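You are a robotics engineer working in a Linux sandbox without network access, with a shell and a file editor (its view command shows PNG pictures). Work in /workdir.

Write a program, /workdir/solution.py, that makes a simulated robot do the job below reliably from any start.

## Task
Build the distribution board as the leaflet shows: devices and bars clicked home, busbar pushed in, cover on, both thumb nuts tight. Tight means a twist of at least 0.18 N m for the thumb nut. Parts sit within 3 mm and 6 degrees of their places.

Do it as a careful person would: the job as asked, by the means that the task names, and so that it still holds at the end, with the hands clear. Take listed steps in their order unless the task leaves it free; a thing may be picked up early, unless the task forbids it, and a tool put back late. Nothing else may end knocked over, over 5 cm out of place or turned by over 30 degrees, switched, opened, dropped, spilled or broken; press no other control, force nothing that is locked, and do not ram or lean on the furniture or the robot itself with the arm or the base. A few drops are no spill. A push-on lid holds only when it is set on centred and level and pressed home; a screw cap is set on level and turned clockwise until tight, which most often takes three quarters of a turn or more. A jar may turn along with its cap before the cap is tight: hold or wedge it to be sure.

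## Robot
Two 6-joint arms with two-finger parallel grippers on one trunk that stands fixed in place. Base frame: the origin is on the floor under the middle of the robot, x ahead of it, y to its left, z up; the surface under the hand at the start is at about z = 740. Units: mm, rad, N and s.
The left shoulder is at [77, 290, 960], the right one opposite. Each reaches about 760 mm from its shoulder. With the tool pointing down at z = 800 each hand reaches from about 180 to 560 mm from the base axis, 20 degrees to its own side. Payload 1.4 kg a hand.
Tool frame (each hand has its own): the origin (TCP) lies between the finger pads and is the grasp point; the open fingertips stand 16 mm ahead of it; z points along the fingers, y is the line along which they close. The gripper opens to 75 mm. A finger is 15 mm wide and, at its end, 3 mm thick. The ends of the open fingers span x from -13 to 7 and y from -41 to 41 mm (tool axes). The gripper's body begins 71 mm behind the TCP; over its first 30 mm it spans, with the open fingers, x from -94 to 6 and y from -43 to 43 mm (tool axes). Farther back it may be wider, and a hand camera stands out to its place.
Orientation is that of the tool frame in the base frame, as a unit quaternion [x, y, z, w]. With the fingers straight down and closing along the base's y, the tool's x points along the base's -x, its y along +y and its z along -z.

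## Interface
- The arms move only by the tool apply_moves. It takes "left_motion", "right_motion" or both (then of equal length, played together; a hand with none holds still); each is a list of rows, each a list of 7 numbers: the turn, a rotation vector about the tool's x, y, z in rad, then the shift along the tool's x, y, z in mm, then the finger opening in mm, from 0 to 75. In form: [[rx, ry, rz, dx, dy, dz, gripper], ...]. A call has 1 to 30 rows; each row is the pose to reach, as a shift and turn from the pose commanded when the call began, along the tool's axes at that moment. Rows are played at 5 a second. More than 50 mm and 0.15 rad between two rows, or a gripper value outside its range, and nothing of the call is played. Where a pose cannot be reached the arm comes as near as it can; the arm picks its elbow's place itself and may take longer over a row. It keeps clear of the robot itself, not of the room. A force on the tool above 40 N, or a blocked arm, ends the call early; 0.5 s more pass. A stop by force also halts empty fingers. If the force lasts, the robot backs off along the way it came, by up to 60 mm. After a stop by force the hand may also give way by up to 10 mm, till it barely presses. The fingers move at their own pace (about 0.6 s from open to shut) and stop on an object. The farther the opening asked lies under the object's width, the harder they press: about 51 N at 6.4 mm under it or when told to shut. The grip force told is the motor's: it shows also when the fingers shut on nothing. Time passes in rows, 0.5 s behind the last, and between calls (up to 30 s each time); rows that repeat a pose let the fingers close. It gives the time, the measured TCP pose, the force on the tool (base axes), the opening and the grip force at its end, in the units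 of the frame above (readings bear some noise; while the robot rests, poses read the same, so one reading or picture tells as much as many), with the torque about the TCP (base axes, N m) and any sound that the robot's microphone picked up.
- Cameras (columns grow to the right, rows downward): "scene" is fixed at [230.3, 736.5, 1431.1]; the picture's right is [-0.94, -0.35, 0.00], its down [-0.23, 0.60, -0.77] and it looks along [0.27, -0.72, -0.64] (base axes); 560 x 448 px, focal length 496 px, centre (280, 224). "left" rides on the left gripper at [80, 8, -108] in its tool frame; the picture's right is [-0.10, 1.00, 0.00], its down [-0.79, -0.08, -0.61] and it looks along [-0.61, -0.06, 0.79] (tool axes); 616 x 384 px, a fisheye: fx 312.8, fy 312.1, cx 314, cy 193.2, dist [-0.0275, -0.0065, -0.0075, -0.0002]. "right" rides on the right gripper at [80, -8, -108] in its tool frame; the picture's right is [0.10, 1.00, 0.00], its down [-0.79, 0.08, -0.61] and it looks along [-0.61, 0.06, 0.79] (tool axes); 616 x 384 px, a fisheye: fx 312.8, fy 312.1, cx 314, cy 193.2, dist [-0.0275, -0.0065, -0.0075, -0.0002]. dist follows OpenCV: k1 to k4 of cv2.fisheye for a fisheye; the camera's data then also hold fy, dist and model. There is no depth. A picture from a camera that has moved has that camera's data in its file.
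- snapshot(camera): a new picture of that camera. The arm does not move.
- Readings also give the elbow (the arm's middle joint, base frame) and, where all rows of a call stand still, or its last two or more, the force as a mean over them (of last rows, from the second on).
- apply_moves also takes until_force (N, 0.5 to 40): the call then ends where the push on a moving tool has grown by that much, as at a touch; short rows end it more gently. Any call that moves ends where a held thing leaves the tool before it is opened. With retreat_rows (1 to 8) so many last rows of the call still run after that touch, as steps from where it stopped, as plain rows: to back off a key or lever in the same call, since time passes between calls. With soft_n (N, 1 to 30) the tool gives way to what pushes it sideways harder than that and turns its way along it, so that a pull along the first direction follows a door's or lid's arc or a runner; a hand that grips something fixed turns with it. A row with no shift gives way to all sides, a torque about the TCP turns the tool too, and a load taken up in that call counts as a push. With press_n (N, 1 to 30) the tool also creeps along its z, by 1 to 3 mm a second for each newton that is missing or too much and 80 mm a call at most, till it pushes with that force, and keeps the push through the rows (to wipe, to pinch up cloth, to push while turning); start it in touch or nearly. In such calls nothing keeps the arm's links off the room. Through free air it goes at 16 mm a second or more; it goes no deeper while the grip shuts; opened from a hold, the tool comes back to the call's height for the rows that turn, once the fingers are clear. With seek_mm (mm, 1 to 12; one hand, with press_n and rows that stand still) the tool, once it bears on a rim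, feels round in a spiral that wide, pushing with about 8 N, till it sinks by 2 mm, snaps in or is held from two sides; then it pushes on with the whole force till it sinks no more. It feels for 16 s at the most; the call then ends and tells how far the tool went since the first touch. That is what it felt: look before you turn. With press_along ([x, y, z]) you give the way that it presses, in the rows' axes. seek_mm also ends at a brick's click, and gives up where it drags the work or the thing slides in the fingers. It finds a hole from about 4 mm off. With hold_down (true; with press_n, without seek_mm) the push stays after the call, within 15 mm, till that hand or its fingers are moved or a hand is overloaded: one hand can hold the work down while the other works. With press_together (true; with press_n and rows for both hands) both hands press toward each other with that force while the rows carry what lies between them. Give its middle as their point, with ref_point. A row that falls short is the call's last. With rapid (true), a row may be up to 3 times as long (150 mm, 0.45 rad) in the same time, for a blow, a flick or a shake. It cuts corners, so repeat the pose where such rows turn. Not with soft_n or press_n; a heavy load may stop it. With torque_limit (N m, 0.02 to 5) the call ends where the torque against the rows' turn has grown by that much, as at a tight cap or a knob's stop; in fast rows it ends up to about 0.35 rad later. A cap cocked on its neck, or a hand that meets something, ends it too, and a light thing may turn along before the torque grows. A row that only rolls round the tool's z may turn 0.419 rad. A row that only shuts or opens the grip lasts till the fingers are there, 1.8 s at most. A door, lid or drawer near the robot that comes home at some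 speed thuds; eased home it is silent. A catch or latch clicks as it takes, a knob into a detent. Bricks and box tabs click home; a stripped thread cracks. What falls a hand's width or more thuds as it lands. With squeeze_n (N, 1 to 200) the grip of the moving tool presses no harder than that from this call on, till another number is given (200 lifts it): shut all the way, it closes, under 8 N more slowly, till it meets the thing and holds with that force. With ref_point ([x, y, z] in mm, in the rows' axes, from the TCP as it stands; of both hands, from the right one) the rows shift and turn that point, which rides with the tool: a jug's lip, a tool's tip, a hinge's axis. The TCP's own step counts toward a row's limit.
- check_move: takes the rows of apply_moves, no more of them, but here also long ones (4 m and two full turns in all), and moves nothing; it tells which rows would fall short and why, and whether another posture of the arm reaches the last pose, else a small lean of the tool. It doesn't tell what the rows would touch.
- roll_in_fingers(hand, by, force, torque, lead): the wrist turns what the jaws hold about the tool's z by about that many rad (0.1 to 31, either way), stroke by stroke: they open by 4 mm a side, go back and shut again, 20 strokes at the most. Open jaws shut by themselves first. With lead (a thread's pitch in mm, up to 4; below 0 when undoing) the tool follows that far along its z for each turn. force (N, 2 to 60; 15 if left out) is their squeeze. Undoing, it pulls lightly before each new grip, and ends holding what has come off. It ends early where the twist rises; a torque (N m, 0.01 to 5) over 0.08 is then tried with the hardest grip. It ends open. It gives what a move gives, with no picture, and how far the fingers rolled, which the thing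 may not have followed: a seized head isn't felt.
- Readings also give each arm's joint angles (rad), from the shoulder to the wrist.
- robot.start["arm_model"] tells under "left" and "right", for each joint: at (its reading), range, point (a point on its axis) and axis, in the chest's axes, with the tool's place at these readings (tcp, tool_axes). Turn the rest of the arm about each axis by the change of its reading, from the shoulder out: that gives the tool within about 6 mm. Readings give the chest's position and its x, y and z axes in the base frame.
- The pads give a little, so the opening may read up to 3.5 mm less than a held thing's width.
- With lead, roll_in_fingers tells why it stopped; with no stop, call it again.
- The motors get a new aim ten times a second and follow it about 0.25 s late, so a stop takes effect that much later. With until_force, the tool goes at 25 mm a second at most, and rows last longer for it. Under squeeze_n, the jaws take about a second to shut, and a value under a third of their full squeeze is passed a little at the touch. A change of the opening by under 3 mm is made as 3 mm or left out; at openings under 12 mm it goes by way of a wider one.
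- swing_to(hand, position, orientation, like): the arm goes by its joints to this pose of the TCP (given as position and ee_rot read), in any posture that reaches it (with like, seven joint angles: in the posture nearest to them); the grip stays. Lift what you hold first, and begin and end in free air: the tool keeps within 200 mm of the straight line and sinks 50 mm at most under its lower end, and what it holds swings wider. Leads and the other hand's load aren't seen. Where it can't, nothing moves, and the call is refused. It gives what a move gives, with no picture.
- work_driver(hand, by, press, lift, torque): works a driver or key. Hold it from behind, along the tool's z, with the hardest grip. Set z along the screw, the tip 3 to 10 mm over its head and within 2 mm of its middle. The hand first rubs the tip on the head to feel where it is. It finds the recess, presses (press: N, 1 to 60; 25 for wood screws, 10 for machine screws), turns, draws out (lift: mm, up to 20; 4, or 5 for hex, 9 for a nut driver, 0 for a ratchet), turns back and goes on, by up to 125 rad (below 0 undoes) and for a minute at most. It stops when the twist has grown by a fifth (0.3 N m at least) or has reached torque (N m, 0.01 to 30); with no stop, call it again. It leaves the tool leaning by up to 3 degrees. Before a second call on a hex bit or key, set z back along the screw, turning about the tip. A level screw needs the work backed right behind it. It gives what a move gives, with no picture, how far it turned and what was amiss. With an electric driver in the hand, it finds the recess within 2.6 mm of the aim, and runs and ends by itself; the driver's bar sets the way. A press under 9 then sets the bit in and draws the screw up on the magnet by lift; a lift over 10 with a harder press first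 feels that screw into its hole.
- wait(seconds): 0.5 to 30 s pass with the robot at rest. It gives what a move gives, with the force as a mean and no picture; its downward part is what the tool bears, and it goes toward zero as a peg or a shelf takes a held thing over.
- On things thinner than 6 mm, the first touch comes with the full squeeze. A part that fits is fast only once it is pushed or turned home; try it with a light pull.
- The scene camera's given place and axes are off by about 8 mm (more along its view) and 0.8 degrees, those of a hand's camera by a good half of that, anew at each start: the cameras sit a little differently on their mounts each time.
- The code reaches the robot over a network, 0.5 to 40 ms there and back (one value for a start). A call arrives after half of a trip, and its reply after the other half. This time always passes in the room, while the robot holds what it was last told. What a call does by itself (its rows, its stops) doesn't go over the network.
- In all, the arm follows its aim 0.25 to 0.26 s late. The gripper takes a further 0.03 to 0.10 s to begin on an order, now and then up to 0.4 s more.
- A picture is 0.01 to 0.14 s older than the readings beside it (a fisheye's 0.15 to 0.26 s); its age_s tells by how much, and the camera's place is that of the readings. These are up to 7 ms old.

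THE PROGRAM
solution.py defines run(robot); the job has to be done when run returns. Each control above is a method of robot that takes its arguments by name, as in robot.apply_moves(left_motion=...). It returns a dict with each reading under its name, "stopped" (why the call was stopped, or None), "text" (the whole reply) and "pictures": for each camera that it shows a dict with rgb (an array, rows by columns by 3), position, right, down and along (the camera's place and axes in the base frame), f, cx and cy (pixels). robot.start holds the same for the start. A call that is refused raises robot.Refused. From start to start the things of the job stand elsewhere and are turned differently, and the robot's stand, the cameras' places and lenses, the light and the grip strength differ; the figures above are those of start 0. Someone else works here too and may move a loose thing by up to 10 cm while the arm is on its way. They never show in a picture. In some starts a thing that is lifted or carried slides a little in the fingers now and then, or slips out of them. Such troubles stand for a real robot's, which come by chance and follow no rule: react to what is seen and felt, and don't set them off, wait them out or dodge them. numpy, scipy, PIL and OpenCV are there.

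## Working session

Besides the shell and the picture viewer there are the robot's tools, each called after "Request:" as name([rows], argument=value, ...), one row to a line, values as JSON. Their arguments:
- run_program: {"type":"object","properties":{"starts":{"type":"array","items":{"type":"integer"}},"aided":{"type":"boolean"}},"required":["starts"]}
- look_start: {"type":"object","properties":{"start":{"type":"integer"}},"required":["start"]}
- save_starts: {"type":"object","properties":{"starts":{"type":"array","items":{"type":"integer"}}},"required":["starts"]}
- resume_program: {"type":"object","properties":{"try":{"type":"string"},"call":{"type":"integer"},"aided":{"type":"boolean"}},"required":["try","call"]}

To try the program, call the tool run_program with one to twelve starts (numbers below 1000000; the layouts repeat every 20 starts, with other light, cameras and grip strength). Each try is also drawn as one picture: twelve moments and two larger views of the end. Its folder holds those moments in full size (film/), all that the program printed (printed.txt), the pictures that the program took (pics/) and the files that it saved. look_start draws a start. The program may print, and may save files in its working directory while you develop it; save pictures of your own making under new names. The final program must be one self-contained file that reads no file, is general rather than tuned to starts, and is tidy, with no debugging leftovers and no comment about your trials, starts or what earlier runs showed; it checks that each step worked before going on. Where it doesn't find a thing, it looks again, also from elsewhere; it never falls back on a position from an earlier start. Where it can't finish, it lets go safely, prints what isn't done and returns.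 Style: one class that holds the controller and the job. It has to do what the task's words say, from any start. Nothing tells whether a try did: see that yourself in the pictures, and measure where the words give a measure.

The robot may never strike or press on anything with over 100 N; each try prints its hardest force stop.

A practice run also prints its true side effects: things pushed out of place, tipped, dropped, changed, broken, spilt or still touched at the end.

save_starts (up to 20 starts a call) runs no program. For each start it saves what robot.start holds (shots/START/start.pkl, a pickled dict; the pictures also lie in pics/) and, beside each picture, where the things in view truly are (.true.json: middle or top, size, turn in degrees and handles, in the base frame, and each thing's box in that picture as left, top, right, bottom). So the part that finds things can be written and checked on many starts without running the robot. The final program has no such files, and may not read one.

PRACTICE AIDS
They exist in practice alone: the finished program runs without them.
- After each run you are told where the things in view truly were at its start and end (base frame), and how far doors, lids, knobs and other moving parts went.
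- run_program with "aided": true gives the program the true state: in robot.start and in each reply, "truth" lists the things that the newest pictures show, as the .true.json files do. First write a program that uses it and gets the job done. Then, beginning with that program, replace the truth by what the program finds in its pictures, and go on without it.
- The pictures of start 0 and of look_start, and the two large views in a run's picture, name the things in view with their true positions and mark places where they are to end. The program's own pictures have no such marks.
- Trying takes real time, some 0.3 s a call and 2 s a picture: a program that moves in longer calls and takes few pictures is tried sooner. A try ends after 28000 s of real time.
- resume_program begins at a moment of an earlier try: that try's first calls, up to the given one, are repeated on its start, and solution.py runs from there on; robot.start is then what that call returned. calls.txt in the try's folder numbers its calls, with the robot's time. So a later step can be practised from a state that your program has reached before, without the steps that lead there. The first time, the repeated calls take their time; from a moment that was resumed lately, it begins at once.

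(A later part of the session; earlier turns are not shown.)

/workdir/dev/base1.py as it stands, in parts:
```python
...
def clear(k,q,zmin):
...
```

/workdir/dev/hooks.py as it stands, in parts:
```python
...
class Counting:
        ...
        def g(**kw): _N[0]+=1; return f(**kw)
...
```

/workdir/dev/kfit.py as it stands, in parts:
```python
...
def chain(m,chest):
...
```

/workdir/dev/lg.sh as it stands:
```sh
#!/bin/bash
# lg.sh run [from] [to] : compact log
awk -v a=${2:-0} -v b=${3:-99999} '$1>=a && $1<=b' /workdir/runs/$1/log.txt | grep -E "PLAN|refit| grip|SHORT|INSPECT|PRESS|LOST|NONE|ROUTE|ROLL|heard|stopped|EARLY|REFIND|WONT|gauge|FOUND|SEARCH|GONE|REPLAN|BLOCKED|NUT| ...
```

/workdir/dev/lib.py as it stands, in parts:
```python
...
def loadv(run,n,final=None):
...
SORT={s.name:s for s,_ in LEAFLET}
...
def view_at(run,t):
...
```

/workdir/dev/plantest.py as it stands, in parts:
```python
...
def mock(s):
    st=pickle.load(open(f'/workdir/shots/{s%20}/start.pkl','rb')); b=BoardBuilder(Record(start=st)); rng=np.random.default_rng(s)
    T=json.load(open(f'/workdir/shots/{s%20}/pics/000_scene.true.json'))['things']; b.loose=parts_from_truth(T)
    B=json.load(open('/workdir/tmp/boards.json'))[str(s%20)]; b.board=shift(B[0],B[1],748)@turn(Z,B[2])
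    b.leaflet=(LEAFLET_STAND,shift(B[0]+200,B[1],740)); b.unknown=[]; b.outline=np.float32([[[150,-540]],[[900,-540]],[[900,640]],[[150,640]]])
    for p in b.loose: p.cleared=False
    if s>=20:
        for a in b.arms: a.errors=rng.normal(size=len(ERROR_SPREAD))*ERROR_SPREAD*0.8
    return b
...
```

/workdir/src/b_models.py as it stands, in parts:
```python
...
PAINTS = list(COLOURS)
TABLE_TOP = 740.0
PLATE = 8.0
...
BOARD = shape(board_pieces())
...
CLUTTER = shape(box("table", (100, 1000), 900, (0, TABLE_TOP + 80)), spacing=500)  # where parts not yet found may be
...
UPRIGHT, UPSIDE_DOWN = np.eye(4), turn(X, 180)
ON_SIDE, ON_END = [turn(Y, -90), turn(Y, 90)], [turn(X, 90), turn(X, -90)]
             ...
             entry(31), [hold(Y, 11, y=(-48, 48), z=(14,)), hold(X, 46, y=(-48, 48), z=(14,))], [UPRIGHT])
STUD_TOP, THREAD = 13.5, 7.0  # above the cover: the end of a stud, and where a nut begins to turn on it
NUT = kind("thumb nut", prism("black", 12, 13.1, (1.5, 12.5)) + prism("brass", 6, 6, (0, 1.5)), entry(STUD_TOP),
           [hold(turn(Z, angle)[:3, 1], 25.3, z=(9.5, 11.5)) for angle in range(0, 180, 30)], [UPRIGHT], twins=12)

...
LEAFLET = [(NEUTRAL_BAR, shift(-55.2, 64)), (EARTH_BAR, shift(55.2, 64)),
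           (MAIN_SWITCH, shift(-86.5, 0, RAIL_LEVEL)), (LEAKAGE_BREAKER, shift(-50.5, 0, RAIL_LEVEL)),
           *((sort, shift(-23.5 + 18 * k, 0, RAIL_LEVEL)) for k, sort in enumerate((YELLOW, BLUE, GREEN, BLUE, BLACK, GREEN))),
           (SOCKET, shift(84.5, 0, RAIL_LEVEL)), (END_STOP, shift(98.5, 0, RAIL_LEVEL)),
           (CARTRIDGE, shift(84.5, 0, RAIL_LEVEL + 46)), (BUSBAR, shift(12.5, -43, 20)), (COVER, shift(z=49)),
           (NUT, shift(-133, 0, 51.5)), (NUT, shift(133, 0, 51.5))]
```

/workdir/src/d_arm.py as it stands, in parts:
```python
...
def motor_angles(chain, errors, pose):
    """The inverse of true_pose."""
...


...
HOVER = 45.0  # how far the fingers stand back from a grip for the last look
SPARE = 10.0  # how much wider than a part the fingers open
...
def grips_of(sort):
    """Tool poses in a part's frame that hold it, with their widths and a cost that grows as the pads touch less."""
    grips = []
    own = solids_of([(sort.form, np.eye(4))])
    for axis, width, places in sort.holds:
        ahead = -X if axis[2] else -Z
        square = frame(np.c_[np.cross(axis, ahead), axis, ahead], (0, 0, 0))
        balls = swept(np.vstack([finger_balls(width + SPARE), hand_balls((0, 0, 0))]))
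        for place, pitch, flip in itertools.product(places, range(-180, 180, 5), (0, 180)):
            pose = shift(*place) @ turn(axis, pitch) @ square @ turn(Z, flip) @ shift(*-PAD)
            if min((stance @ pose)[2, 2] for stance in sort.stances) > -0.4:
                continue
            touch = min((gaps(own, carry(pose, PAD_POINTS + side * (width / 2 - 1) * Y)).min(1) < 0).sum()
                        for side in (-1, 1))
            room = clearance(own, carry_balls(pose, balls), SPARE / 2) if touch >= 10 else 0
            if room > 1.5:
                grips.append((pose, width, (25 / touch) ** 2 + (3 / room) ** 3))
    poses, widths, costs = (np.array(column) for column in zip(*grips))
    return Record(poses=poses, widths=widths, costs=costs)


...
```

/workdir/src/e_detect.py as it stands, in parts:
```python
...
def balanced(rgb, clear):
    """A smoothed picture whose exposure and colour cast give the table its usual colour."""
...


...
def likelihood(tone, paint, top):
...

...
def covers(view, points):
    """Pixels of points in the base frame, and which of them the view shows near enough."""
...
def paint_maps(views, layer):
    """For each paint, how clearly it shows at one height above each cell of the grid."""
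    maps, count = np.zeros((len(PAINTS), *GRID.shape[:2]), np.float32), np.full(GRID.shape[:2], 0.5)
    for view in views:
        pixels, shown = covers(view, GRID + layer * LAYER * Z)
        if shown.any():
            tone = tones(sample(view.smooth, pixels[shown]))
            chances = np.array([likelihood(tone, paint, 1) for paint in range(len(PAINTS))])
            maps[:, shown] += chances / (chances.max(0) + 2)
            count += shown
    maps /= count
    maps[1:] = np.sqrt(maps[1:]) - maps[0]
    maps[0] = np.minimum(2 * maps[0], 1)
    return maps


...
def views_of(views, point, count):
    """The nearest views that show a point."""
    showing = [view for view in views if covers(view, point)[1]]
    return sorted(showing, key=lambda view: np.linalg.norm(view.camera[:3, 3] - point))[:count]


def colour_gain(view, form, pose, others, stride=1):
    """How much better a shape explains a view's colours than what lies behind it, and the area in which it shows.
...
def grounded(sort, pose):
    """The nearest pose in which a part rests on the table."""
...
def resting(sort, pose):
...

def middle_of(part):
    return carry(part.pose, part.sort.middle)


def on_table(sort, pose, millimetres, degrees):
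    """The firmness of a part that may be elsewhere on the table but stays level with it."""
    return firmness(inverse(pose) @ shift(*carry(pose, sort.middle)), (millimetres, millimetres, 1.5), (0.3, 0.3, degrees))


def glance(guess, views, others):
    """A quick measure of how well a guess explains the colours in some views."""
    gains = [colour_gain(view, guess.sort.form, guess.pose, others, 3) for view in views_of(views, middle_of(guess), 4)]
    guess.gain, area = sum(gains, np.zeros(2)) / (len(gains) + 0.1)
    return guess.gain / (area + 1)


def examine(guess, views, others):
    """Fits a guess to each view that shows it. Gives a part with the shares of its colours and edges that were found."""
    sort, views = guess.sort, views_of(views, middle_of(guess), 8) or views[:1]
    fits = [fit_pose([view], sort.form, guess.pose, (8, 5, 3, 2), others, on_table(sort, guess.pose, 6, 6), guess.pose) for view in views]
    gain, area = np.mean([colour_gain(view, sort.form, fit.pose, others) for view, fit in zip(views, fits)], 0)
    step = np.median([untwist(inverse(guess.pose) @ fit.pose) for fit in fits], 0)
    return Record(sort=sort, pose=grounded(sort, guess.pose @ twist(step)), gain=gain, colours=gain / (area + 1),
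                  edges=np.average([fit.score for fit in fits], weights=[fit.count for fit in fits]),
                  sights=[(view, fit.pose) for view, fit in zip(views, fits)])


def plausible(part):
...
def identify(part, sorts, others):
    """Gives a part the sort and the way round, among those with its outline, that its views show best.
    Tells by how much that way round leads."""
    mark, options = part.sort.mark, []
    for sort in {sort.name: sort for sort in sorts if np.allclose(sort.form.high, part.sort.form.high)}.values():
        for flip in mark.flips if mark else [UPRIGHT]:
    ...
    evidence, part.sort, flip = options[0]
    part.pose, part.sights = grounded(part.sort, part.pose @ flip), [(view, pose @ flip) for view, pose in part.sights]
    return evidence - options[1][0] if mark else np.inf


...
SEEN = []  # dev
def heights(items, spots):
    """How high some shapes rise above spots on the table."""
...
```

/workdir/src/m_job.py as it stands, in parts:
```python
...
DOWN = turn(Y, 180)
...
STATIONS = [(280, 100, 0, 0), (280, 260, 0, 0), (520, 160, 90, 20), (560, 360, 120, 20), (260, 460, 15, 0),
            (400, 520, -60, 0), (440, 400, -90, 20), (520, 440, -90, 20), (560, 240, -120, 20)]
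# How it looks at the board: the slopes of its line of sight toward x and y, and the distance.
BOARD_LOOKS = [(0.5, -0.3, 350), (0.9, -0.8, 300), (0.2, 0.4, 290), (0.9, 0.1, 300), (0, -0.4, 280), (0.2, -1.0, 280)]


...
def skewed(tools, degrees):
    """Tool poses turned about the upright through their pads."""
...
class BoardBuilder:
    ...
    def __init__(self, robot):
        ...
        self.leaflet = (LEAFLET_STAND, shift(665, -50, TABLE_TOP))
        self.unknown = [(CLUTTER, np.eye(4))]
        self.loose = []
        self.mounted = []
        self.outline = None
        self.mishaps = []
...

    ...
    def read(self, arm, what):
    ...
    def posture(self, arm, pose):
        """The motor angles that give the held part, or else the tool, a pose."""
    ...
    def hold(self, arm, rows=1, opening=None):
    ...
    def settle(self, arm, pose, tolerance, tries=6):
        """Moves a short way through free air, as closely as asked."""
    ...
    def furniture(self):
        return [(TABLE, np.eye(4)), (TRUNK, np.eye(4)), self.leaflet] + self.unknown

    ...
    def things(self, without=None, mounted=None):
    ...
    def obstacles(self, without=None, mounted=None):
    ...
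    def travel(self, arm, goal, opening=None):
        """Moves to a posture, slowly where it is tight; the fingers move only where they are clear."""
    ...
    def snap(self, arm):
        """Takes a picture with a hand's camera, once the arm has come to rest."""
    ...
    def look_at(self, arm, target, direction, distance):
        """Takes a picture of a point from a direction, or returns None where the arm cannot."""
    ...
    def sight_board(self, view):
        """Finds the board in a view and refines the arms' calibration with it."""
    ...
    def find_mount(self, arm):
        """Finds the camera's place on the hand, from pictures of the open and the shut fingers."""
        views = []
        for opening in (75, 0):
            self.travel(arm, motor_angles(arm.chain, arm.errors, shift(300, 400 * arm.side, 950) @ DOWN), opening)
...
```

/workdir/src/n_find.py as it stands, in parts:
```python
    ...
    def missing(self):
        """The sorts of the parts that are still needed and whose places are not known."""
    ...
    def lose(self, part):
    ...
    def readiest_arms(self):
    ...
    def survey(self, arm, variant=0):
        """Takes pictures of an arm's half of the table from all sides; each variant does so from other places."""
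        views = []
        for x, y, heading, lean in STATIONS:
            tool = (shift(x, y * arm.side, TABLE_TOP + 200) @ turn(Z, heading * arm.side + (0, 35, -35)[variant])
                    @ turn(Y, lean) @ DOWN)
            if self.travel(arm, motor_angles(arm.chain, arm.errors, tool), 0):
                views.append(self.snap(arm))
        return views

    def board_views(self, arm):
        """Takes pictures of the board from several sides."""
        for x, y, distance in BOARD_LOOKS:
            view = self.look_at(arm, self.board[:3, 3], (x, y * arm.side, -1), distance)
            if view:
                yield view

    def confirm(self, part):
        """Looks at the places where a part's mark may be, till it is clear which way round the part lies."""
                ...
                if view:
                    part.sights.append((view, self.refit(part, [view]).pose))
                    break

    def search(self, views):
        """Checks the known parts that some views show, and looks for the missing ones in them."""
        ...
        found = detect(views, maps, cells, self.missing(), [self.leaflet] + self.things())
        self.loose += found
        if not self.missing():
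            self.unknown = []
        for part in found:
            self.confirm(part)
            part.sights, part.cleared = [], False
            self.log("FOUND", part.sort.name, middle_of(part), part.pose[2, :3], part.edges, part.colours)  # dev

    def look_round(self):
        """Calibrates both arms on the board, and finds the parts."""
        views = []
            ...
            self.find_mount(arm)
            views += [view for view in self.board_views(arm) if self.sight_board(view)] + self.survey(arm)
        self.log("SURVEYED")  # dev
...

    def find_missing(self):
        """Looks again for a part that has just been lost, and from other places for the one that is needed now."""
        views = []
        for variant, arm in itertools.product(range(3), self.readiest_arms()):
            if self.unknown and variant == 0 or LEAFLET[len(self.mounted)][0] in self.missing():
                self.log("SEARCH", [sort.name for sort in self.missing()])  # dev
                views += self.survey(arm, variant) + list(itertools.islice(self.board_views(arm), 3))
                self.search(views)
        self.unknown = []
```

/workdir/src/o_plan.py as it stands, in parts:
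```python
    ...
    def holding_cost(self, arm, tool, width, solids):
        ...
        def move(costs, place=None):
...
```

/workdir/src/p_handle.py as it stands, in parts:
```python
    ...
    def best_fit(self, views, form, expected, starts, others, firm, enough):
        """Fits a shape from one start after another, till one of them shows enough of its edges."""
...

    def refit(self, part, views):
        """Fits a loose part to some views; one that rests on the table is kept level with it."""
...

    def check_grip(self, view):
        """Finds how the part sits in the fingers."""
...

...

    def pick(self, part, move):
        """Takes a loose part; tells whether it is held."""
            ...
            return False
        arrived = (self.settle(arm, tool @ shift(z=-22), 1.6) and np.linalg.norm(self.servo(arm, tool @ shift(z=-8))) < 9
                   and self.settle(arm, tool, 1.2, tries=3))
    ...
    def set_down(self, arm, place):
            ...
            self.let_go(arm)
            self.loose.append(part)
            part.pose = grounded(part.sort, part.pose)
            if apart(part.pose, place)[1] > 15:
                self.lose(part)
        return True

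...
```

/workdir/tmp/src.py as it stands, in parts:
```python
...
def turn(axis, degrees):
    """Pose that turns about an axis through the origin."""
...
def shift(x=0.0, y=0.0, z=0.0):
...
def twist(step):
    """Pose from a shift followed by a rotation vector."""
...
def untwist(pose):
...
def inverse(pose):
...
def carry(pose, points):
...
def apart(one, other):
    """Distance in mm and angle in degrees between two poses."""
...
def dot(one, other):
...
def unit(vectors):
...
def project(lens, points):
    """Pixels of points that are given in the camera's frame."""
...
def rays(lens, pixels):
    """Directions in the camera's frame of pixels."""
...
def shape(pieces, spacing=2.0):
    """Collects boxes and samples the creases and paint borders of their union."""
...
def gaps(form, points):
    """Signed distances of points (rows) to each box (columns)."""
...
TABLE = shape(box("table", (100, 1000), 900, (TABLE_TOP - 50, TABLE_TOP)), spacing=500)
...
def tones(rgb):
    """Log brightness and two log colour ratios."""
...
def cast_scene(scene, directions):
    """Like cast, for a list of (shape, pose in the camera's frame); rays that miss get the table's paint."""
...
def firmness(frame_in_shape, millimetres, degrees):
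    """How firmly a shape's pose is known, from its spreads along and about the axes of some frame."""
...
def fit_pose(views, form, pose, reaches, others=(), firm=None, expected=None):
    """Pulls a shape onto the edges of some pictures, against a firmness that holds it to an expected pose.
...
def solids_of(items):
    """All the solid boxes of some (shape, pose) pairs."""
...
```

View /workdir/tmp/a.png

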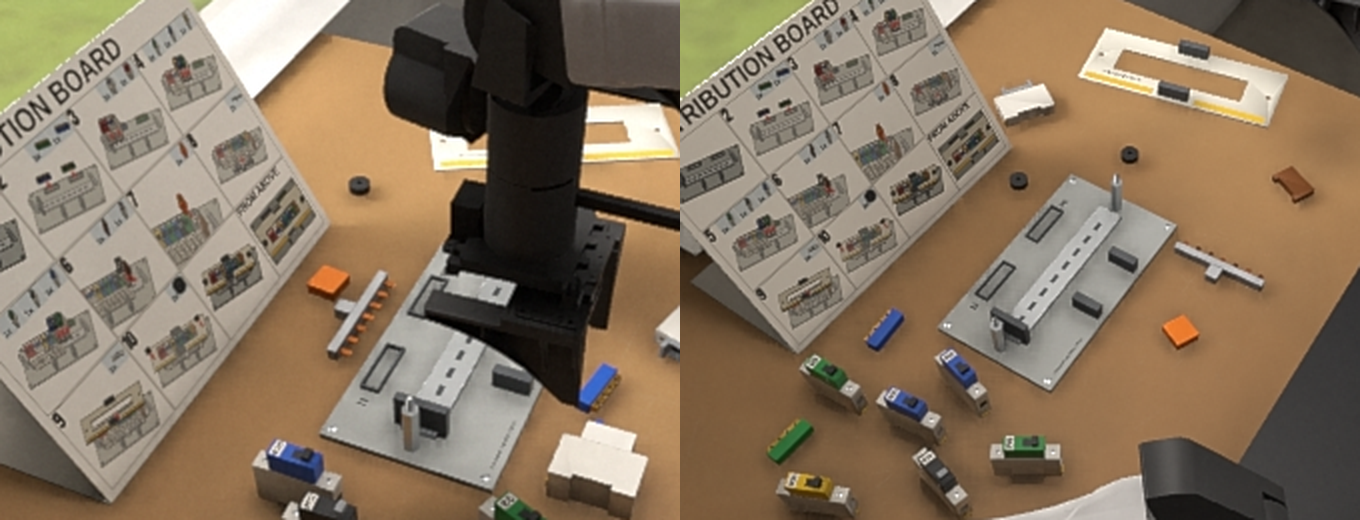

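```bash
cd /workdir && cat > src/f_hunt.py <<'EOF'
# ---------------------------------------------------------------- finding a part that fell and may lie any way


def skin(form, dice, count=120):
    """Spots spread evenly over the outside of a shape, with their normals and paints."""
    areas = (form.half.prod(1)[:, None] / form.half).ravel()
    index, axis = np.divmod(dice.choice(len(areas), 6 * count, p=areas / areas.sum()), 3)
    local = dice.uniform(-1, 1, (len(index), 3))
    outward = np.sign(local) * np.eye(3)[axis]
    local = np.where(outward, outward, local) * form.half[index]
    points, normals = (np.einsum("nij,nj->ni", form.axes[index], vectors) for vectors in (local, outward))
    points += form.centre[index]
    outside = np.flatnonzero(gaps(form, points + 0.05 * normals).min(1) > 0)[:count]
    return Record(points=np.float32(points[outside]), normals=np.float32(normals[outside]), paints=form.paint[index[outside]])


def surprises(view, known):
    """At every other pixel, the range of the known things, and how much better than they each paint explains the colour."""
    tone = tones(view.smooth[::2, ::2])
    directions = rays(view.lens, 2 * np.indices(tone.shape[:2])[::-1].reshape(2, -1).T)
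    reach, paint = (values.reshape(tone.shape[:2]) for values in
                    cast_scene([(form, inverse(view.camera) @ pose) for form, pose in known], directions)[:2])
    chances = np.array([np.maximum(likelihood(tone, k, 0), likelihood(tone, k, 1)) for k in range(len(PAINTS))])
    expected = np.max([chance * ndimage.maximum_filter(paint == k, 3) for k, chance in enumerate(chances)], 0)
    return Record(view=view, reach=reach, gains=np.float32(np.log((chances + 2) / (expected + 2)) * view.clear[::2, ::2]))


def hunt(views, part, known):
    """Likely poses, near where it was last, of a part that has come to lie on or among known things."""
    sort, dice = part.sort, np.random.default_rng(len(views))
    spots, pictures = skin(sort.form, dice), [surprises(view, known) for view in views]
    spots.points -= np.float32(sort.middle)
    corner = np.array([*middle_of(part)[:2] - 300, TABLE_TOP])
    floor = TABLE_TOP + heights(known, corner + 2 * np.indices((300, 300, 1)).reshape(3, -1).T).reshape(300, 300)

    def merits(poses):
        """Lets poses of the part's middle down till they touch, and tells how well they explain the views."""
        turns = np.float32(poses[:, :3, :3].transpose(0, 2, 1))
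        points, normals = spots.points @ turns + np.float32(poses[:, None, :3, 3]), spots.normals @ turns
        cells = np.clip((points - corner) // 2, 0, 299).astype(int)
        rise = (floor[cells[..., 0], cells[..., 1]] - points[..., 2]).max(1)
        poses[:, 2, 3] += rise
        points[..., 2] += rise[:, None]
        total = 0
        for picture in pictures:
            sight = points - np.float32(picture.view.camera[:3, 3])
            reach = np.linalg.norm(sight, axis=-1)
            pixels = np.round(project(picture.view.lens, sight @ np.float32(picture.view.camera[:3, :3])) / 2).astype(int)
            row, column = (np.clip(pixels[..., 1 - k], 0, picture.reach.shape[k] - 1) for k in (0, 1))
            facing = np.maximum(-dot(normals, sight), 0) / reach * (reach < picture.reach[row, column] + 8)
            total += (facing * picture.gains[spots.paints, row, column]).mean(1)
        return total / len(pictures)

    def scattered(poses, count, millimetres, radians):
        poses = np.repeat(poses, count, 0)
        steps = dice.normal(size=(len(poses), 5)) * (np.arange(len(poses)) % count > 0)[:, None]
        poses[:, :2, 3] += millimetres * steps[:, :2]
        poses[:, :3, :3] = Rotation.from_rotvec(radians * steps[:, 2:]).as_matrix() @ poses[:, :3, :3]
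        return poses

    def best(poses, count):
        return poses[merits(poses).argsort()[::-1][:count]]

    last = (part.pose @ shift(*sort.middle))[None]
    poses = best(scattered(last, 8000, 90, 3), 100)
    for millimetres in (15, 8):
        poses = best(scattered(poses, 40, millimetres, 3), 100)
    poses = np.vstack([poses[:30], best(scattered(last, 2000, 20, 0.25), 6)])
    for scale in 0.78 ** np.arange(12):
        families = scattered(poses, 60, 7 * scale, 0.45 * scale)
        poses = families[merits(families).reshape(-1, 60).argmax(1) + 60 * np.arange(len(poses))]
    chosen = []
    for pose in best(poses, len(poses)) @ shift(*-sort.middle):
        if not any(np.less(apart(pose @ twin, other), (8, 20)).all() for other in chosen for twin in sort.twins):
            chosen.append(pose)
    return chosen[:8]


def detect_fallen(views, part, known):
    """A lost part as some views show it, in any pose, or None."""
    guesses = []
    for pose in hunt(views_of(views, middle_of(part) * (1, 1, 0) + TABLE_TOP * Z, 6), part, known):
        firm = firmness(shift(*part.sort.middle), 5, 10)
        fit = fit_pose(views_of(views, carry(pose, part.sort.middle), 6), part.sort.form, pose, (8, 6, 4, 3, 3), known, firm)
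        guesses.append(examine(Record(sort=part.sort, pose=fit.pose), views, known))
    SEEN.extend(guesses)  # dev
    found = max(guesses, key=lambda guess: guess.gain * guess.edges)
    identify(found, [part.sort], known)
    found = examine(found, views, known)
    return found if plausible(found) else None
EOF
python - <<'EOF'
p='/workdir/src/e_detect.py'; s=open(p).read()
s=s.replace('''def middle_of(part):''','''def settled(sort, pose):
    return grounded(sort, pose) if resting(sort, pose) else pose


def middle_of(part):''')
i=s.index('def on_table'); j=s.index('def glance')
s=s[:i]+'''def leeway(sort, pose, millimetres, degrees):
    """The firmness of a loose part. One that rests on the table may be elsewhere on it, but stays level with it."""
    spreads = ((millimetres, millimetres, 1.5), (0.3, 0.3, degrees)) if resting(sort, pose) else (min(millimetres, 3), 3)
    return firmness(inverse(pose) @ shift(*carry(pose, sort.middle)), *spreads)


'''+s[j:]
s=s.replace('''    fits = [fit_pose([view], sort.form, guess.pose, (8, 5, 3, 2), others, on_table(sort, guess.pose, 6, 6), guess.pose) for view in views]
''','''    pose = settled(sort, guess.pose)
    fits = [fit_pose([view], sort.form, pose, (8, 5, 3, 2), others, leeway(sort, pose, 6, 6), pose) for view in views]
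''')
s=s.replace("step = np.median([untwist(inverse(guess.pose) @ fit.pose) for fit in fits], 0)","step = np.median([untwist(inverse(pose) @ fit.pose) for fit in fits], 0)")
s=s.replace("return Record(sort=sort, pose=grounded(sort, guess.pose @ twist(step)), gain=gain,","pose = grounded(sort, pose @ twist(step)) if resting(sort, pose) else pose @ twist(step)\n    return Record(sort=sort, pose=pose, gain=gain,")
s=s.replace("part.pose, part.sights = grounded(part.sort, part.pose @ flip),","part.pose, part.sights = settled(part.sort, part.pose @ flip),")
open(p,'w').write(s)

p='/workdir/src/p_handle.py'; s=open(p).read()
i=s.index('    def refit'); j=s.index('    def check_grip')
s=s[:i]+'''    def refit(self, part, view, spread=15):
        """Fits a loose part, whose place is known within some millimetres, to a view."""
        starts = [shift(x, y) @ part.pose for x, y in itertools.product((0, -spread / 2, spread / 2), repeat=2)]
        return self.best_fit([view], part.sort.form, part.pose, starts, self.things(without=part),
                             leeway(part.sort, part.pose, spread, 10), 0.55)

    def locate(self, part, view, spread=15):
        """The pose at which a view shows a loose part, or None if it is not there any more."""
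        fit = self.refit(part, view, spread)
        gain, area = colour_gain(view, part.sort.form, fit.pose, self.things(without=part), 2)
        self.log("refit", part.sort.name, fit.score, gain / (area + 1), fit.count, fit.pose[:3, 3] - part.pose[:3, 3], apart(fit.pose, part.pose)[1])  # dev
        if fit.score < 0.3 or gain < -0.25 * area:
            self.lose(part)
            return None
        part.pose = grounded(part.sort, fit.pose) if resting(part.sort, part.pose) else fit.pose
        return fit.pose

'''+s[j:]
i=s.index('    def pick('); j=s.index('        arrived = (self.settle(arm, tool @ shift(z=-22)')
s=s[:i]+'''    def take_aim(self, part, move):
        """Brings the open hand before a loose part; gives the tool pose that takes it, or None if the move does not fit."""
        def tool_at(pose):
            return skewed(pose @ move.grip, move.skew)

        arm, planned = move.arm, tool_at(part.pose)
        sight = unit(middle_of(part) - (planned @ shift(z=-HOVER) @ arm.mount)[:3, 3])
        # A low camera hardly tells how far away a part is, so it looks from above first.
        overview = sight[2] > -0.55 and self.look_at(arm, middle_of(part), 0.4 * sight - Z, 200)
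        if overview and self.locate(part, overview) is None:
            return None
        hover = tool_at(part.pose) @ shift(z=-HOVER)
        if not self.travel(arm, self.posture(arm, hover), min(move.width + SPARE, 75)):
            return None
        seen = self.locate(part, self.snap(arm), 2 if overview else 15)
        if seen is None or np.greater(apart(tool_at(seen), hover @ shift(z=HOVER)), (16, 10)).any():
            return None
        cost = self.holding_cost(arm, tool_at(part.pose), move.width, self.obstacles(without=part))
        self.log("aim", cost, move.taking, apart(tool_at(part.pose), planned)[0])  # dev
        return tool_at(seen) if cost < move.taking + 4 or apart(tool_at(part.pose), planned)[0] < 3 else None

    def pick(self, part, move):
        """Takes a loose part; tells whether it is held."""
        arm, planned = move.arm, skewed(part.pose @ move.grip, move.skew)
        tool = self.take_aim(part, move)
        if tool is None:
            self.log("REPLAN")  # dev
            self.mishaps.append((arm, planned))
            return False
'''+s[j:]
s=s.replace('''            self.loose.append(part)
            part.pose = grounded(part.sort, part.pose)
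            if apart(part.pose, place)[1] > 15:
''','''            self.loose.append(part)
            part.pose = grounded(part.sort, part.pose)
            if apart(part.pose, place)[1] > 15:
''')
open(p,'w').write(s)

p='/workdir/src/m_job.py'; s=open(p).read()
s=s.replace('''        self.unknown = [(CLUTTER, np.eye(4))]
''','''        self.unsure = True
''').replace('''        self.mounted = []
''','''        self.lost = []
        self.mounted = []
''').replace("self.leaflet] + self.unknown","self.leaflet] + [(CLUTTER, np.eye(4))] * self.unsure")
s=s.replace('''# How it looks at the board: the slopes of its line of sight toward x and y, and the distance.
BOARD_LOOKS = [(0.5, -0.3, 350), (0.9, -0.8, 300), (0.2, 0.4, 290), (0.9, 0.1, 300), (0, -0.4, 280), (0.2, -1.0, 280)]
''','''# How it looks at a place from several sides: the slopes of its line of sight toward x and y, and the distance.
LOOKS = [(0.5, -0.3, 350), (0.9, -0.8, 300), (0.9, 0.1, 300), (0.2, 0.4, 290), (0, -0.4, 280), (0.2, -1.0, 280),
         (-0.5, -0.6, 280), (-0.6, 0.2, 280), (0.1, 0.9, 280)]
''')
open(p,'w').write(s)

p='/workdir/src/n_find.py'; s=open(p).read()
s=s.replace('''        self.unknown = [(CLUTTER, np.eye(4))]
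''','''        self.lost.append(part)
        self.unsure = True
''')
i=s.index('        views = []\n        for x, y, heading'); j=s.index('    def confirm')
s=s[:i]+'''        for x, y, heading, lean in STATIONS:
            tool = (shift(x, y * arm.side, TABLE_TOP + 200) @ turn(Z, heading * arm.side + (0, 35, -35)[variant])
                    @ turn(Y, lean) @ DOWN)
            if self.travel(arm, motor_angles(arm.chain, arm.errors, tool), 0):
                yield self.snap(arm)

    def circle(self, arms, spot, count, nearness=1.0):
        """Takes some pictures of a spot on the table from several sides."""
        views = (self.look_at(arm, (*spot[:2], TABLE_TOP + PLATE), (x, y * arm.side, -1), nearness * distance)
                 for arm in arms for x, y, distance in LOOKS)
        return itertools.islice(filter(None, views), count)

'''+s[j:]
s=s.replace("self.refit(part, [view]).pose","self.refit(part, view).pose")
i=s.index('        self.loose += found'); j=s.index('        for part in found:')
s=s[:i]+'''        self.loose += found
        for part in self.lost:
            if part.sort in self.missing() and len(views_of(views, middle_of(part), 3)) == 3:
                fallen = detect_fallen(views, part, [self.leaflet] + self.things())
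                self.log("HUNT", part.sort.name, middle_of(part), [(round(g.edges, 2), round(g.colours, 2)) for g in SEEN[-3:]], fallen is not None)  # dev
                found += [fallen] * bool(fallen)
                self.loose += [fallen] * bool(fallen)
        self.lost = [part for part in self.lost if part.sort in self.missing()]
        self.unsure = bool(self.missing())
'''+s[j:]
s=s.replace("views += [view for view in self.board_views(arm) if self.sight_board(view)] + self.survey(arm)",
 "views += [view for view in self.circle([arm], self.board[:3, 3], 6) if self.sight_board(view)]\n            views += self.survey(arm)")
i=s.index('    def find_missing')
s=s[:i]+'''    def find_missing(self):
        """Looks for a lost part, first where it was and then all over; a part that is needed now is sought the longest."""
        views, arms = [], self.readiest_arms()
        rounds = [self.circle(arms, middle_of(part), 6, 0.8) for part in self.lost[-1:]]
        rounds += [itertools.chain(self.circle([arm], self.board[:3, 3], 4), self.survey(arm, variant))
                   for variant in range(3) for arm in arms]
        for number, pictures in enumerate(rounds):
            if self.unsure and number < 3 or LEAFLET[len(self.mounted)][0] in self.missing():
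                self.log("SEARCH", number, [sort.name for sort in self.missing()])  # dev
                views += pictures
                self.search(views)
        self.unsure = False
'''
open(p,'w').write(s)

p='/workdir/src/d_arm.py'; s=open(p).read()
s=s.replace('''            if min((stance @ pose)[2, 2] for stance in sort.stances) > -0.4:
                continue
''','')
open(p,'w').write(s)
p='/workdir/src/b_models.py'; s=open(p).read()
s=s.replace('''[hold(turn(Z, angle)[:3, 1], 25.3, z=(9.5, 11.5)) for angle in range(0, 180, 30)], [UPRIGHT], twins=12)''',
'''[hold(turn(Z, angle)[:3, 1], 25.3, z=(9.5, 11.5) if angle % 90 else (3, 6, 9.5, 11.5)) for angle in range(0, 180, 30)],
           [UPRIGHT, UPSIDE_DOWN, ON_END[0]], twins=12)''')
s=s.replace("STUD_TOP, THREAD = 13.5, 7.0  # above the cover: the end of a stud, and where a nut begins to turn on it","STUD_TOP = 13.5  # how far a stud stands out of the cover")
open(p,'w').write(s)
EOF
sed -i 's/b.unknown=\[\]/b.unsure=False/' dev/plantest.py; sed -i 's/|FOUND|/|FOUND|HUNT|DRAG|DROP|/' dev/lg.sh
cat > /tmp/t.py <<'EOF'
exec(open('/workdir/dev/lib.py').read())
import time
for s in SORT.values():
    t=time.time(); g=grips_of(s); print(s.name,len(g.costs),'%.1f s'%(time.time()-t))
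# hunt for mounted parts in 207's last search
run='031_start207'; n1=view_at(run,1364.9); views=[loadv(run,n) for n in range(n1-11,n1+1)]
for v in views: v.smooth=balanced(v.rgb,v.clear)
n1=view_at(run,571.6); views=[loadv(run,n) for n in range(n1-11,n1+1)]
for v in views: v.smooth=balanced(v.rgb,v.clear)
v=views[-1]; items=[(SORT[k],v.board@s) for k,s in v.mounted]+[(SORT[k],p) for k,p in v.loose]
for i,(sort,pose) in enumerate(items):
    if pose[1,3]>60: continue
    known=[(BOARD,v.board)]+[(s.form,p) for j,(s,p) in enumerate(items) if j!=i]; SEEN.clear(); t=time.time()
    f=detect_fallen(views,Record(sort=sort,pose=shift(40,-30,40)@pose@turn(X,70)),known)
    print(sort.name,'%.0f s'%(time.time()-t),f and ('%.2f %.2f'%(f.edges,f.colours),np.round(min((apart(f.pose@w,pose) for w in sort.twins),key=lambda a:a[1]),1)),[(round(g.edges,2),round(g.colours,2),int(min(apart(g.pose@w,pose)[1] for w in sort.twins))) for g in SEEN],flush=True)
EOF
python /tmp/t.py | sed 's/np.float64//g'
```

```text
neutral bar 4176 1.3 s
earth bar 4176 1.4 s
main switch 1548 1.0 s
earth leakage breaker 1548 1.1 s
yellow breaker 1656 1.0 s
blue breaker 1656 1.0 s
green breaker 1656 1.0 s
black breaker 1656 1.0 s
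arrester socket 1350 1.0 s
end stop 2254 0.8 s
arrester cartridge 3024 0.7 s
busbar 422 0.4 s
cover 148 0.2 s
thumb nut 2304 1.0 sTraceback (most recent call last):
  File "/tmp/t.py", line 14, in <module>
    f=detect_fallen(views,Record(sort=sort,pose=shift(40,-30,40)@pose@turn(X,70)),known)
  File "/workdir/tmp/src.py", line 1155, in detect_fallen
    fit = fit_pose(views_of(views, carry(pose, part.sort.middle), 6), part.sort.form, pose, (8, 6, 4, 3, 3), known, firm)
  File "/workdir/tmp/src.py", line 507, in fit_pose
    slopes, offsets, weights = (np.concatenate(column) for column in zip(*terms))
    ^^^^^^^^^^^^^^^^^^^^^^^^
ValueError: not enough values to unpack (expected 3, got 0)
```

```bash
cd /workdir && python - <<'EOF'
p='/workdir/src/e_detect.py'; s=open(p).read()
s=s.replace('''    """The nearest views that show a point."""
    showing = [view for view in views if covers(view, point)[1]]
''','''    """The nearest views that show a point; if none does, the nearest of all."""
    views = sorted(views, key=lambda view: np.linalg.norm(view.camera[:3, 3] - point))
''').replace("    return sorted(showing, key=lambda view: np.linalg.norm(view.camera[:3, 3] - point))[:count]","    return [view for view in views if covers(view, point)[1]][:count] or views[:1]")
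s=s.replace("views_of(views, middle_of(guess), 8) or views[:1]","views_of(views, middle_of(guess), 8)")
s=s.replace("guess.gain, area = sum(gains, np.zeros(2)) / (len(gains) + 0.1)","guess.gain, area = np.mean(gains, 0)")
open(p,'w').write(s)
p='/workdir/src/n_find.py'; s=open(p).read()
s=s.replace('''        for view in views:
            view.camera = true_pose''','''        if not views:
            return
        for view in views:
            view.camera = true_pose''')
open(p,'w').write(s)
EOF
sed -i 's/^for s in SORT.values():/for s in ():/' /tmp/t.py; python /tmp/t.py | sed 's/np.float64//g'
```

```text
cover 5 s ('0.83 0.94', array([  6. , 179.4])) [((0.67), (1.01), 0), ((0.82), (0.94), 179), ((0.82), (0.94), 179), ((0.67), (1.01), 0), ((0.29), (1.06), 179), ((0.25), (1.09), 167), ((0.05), (0.85), 166), ((0.13), (0.53), 119)]
main switch 5 s ('0.72 0.90', array([0.9, 0.1])) [((0.72), (0.9), 0), ((0.26), (0.45), 56), ((0.3), (0.49), 52), ((0.11), (0.45), 33), ((0.07), (0.15), 77), ((0.1), (0.16), 105)]
arrester socket 4 s ('0.58 1.03', array([1.4, 0.3])) [((0.58), (1.03), 0), ((0.19), (0.82), 166)]
end stop 4 s ('0.45 0.67', array([1.3, 0. ])) [((0.47), (0.69), 0), ((0.26), (0.6), 173)]
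arrester cartridge 5 s ('0.64 0.56', array([2.3, 0.1])) [((0.64), (0.55), 179), ((0.64), (0.56), 0), ((0.4), (0.54), 90), ((0.41), (0.53), 89)]
thumb nut 3 s None [((0.03), (0.55), 55), ((0.13), (0.54), 63), ((0.15), (0.61), 75), ((0.02), (0.56), 54), ((0.02), (0.57), 56), ((0.01), (0.53), 48), ((0.03), (0.61), 54), ((0.01), (0.59), 55)]
thumb nut 3 s None [((0.14), (0.23), 75), ((0.13), (0.23), 53), ((0.14), (0.59), 44), ((0.18), (0.29), 68), ((0.22), (0.51), 39), ((0.15), (0.15), 51), ((0.19), (0.18), 79), ((0.13), (0.43), 45)]
```

```bash
cd /workdir && python - <<'EOF'
p='/workdir/src/f_hunt.py'; s=open(p).read()
s=s.replace('''        """Lets poses of the part's middle down till they touch, and tells how well they explain the views."""''','''        """Lets poses of the part's middle down till they touch, and tells how well they explain the views; flat is likelier."""''')
s=s.replace("return total / len(pictures)","return total / len(pictures) + 0.2 * (poses[:, 2, :3] ** 6).max(1)")
s=s.replace('''    found = max(guesses, key=lambda guess: guess.gain * guess.edges)
''','''    solids = solids_of(known + [(TABLE, np.eye(4))])
    found = max(guesses, key=lambda guess: guess.gain * guess.edges
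                * (gaps(solids, carry(guess.pose, part.sort.form.points[::3])).min() > -4))
''')
open(p,'w').write(s)
EOF
python /tmp/t.py | sed 's/np.float64//g'
```

```text
cover 5 s ('0.67 1.01', array([1., 0.])) [((0.66), (0.88), 179), ((0.66), (0.88), 179), ((0.67), (1.01), 0), ((0.66), (0.88), 179), ((0.29), (1.07), 179), ((0.31), (1.07), 178), ((0.32), (1.07), 172), ((0.29), (1.07), 172)]
main switch 5 s ('0.72 0.90', array([0.9, 0.1])) [((0.72), (0.9), 0), ((0.14), (0.46), 160), ((0.07), (0.18), 84)]
arrester socket 5 s ('0.58 1.03', array([1.4, 0.3])) [((0.58), (1.03), 0), ((0.14), (0.71), 33), ((0.19), (0.82), 166)]
end stop 4 s ('0.45 0.67', array([1.3, 0. ])) [((0.47), (0.69), 0), ((0.25), (0.59), 173)]
arrester cartridge 5 s ('0.64 0.56', array([2.2, 0.2])) [((0.64), (0.56), 0), ((0.63), (0.55), 179), ((0.4), (0.54), 90), ((0.4), (0.53), 89)]
thumb nut 4 s None [((0.15), (0.59), 80), ((0.13), (0.57), 68), ((0.03), (0.65), 81), ((0.02), (0.6), 80), ((0.03), (0.61), 70), ((0.13), (0.57), 68), ((0.02), (0.69), 78), ((0.02), (0.61), 73)]
thumb nut 4 s None [((0.15), (0.36), 98), ((0.18), (0.38), 102), ((0.19), (0.4), 105), ((0.15), (0.58), 21), ((0.21), (0.26), 79), ((0.2), (0.26), 79), ((0.19), (0.18), 81), ((0.23), (0.31), 121)]
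```

```bash
cd /workdir; ls; wc -l src/*.py dev/*.py
```

```text
dev
pics
runs
shots
solution.py
src
start0
tmp
   181 src/a_geom.py
   140 src/b_models.py
   245 src/c_vision.py
   213 src/d_arm.py
   282 src/e_detect.py
    92 src/f_hunt.py
   297 src/m_job.py
   100 src/n_find.py
   186 src/o_plan.py
   281 src/p_handle.py
    84 src/q_nuts.py
    70 src/r_job.py
     3 src/z_run.py
    33 dev/base0.py
    89 dev/base1.py
    21 dev/boards.py
    15 dev/build.py
    32 dev/cam.py
    19 dev/dettest.py
    34 dev/dlib.py
    26 dev/e1.py
    11 dev/e10.py
    19 dev/e11.py
     6 dev/e12.py
    25 dev/e2.py
    33 dev/e3.py
    61 dev/e4.py
    18 dev/e5.py
    29 dev/e6.py
     8 dev/e7.py
     6 dev/e8.py
     9 dev/e9.py
    12 dev/fb2.py
    40 dev/fb3.py
    22 dev/fb4.py
    54 dev/fingfit.py
    57 dev/fingfit2.py
    23 dev/fitboard.py
    41 dev/hooks.py
    54 dev/kfit.py
     6 dev/kfit2.py
    41 dev/kfit3.py
    27 dev/kin.py
    13 dev/leaf.py
    27 dev/lensfit.py
   135 dev/lib.py
    11 dev/mont.py
    48 dev/parts0.py
    36 dev/parts1.py
    37 dev/plantest.py
     4 dev/t1.py
    12 dev/t2.py
    11 dev/truthpose.py
    18 dev/why.py
  3397 total
```

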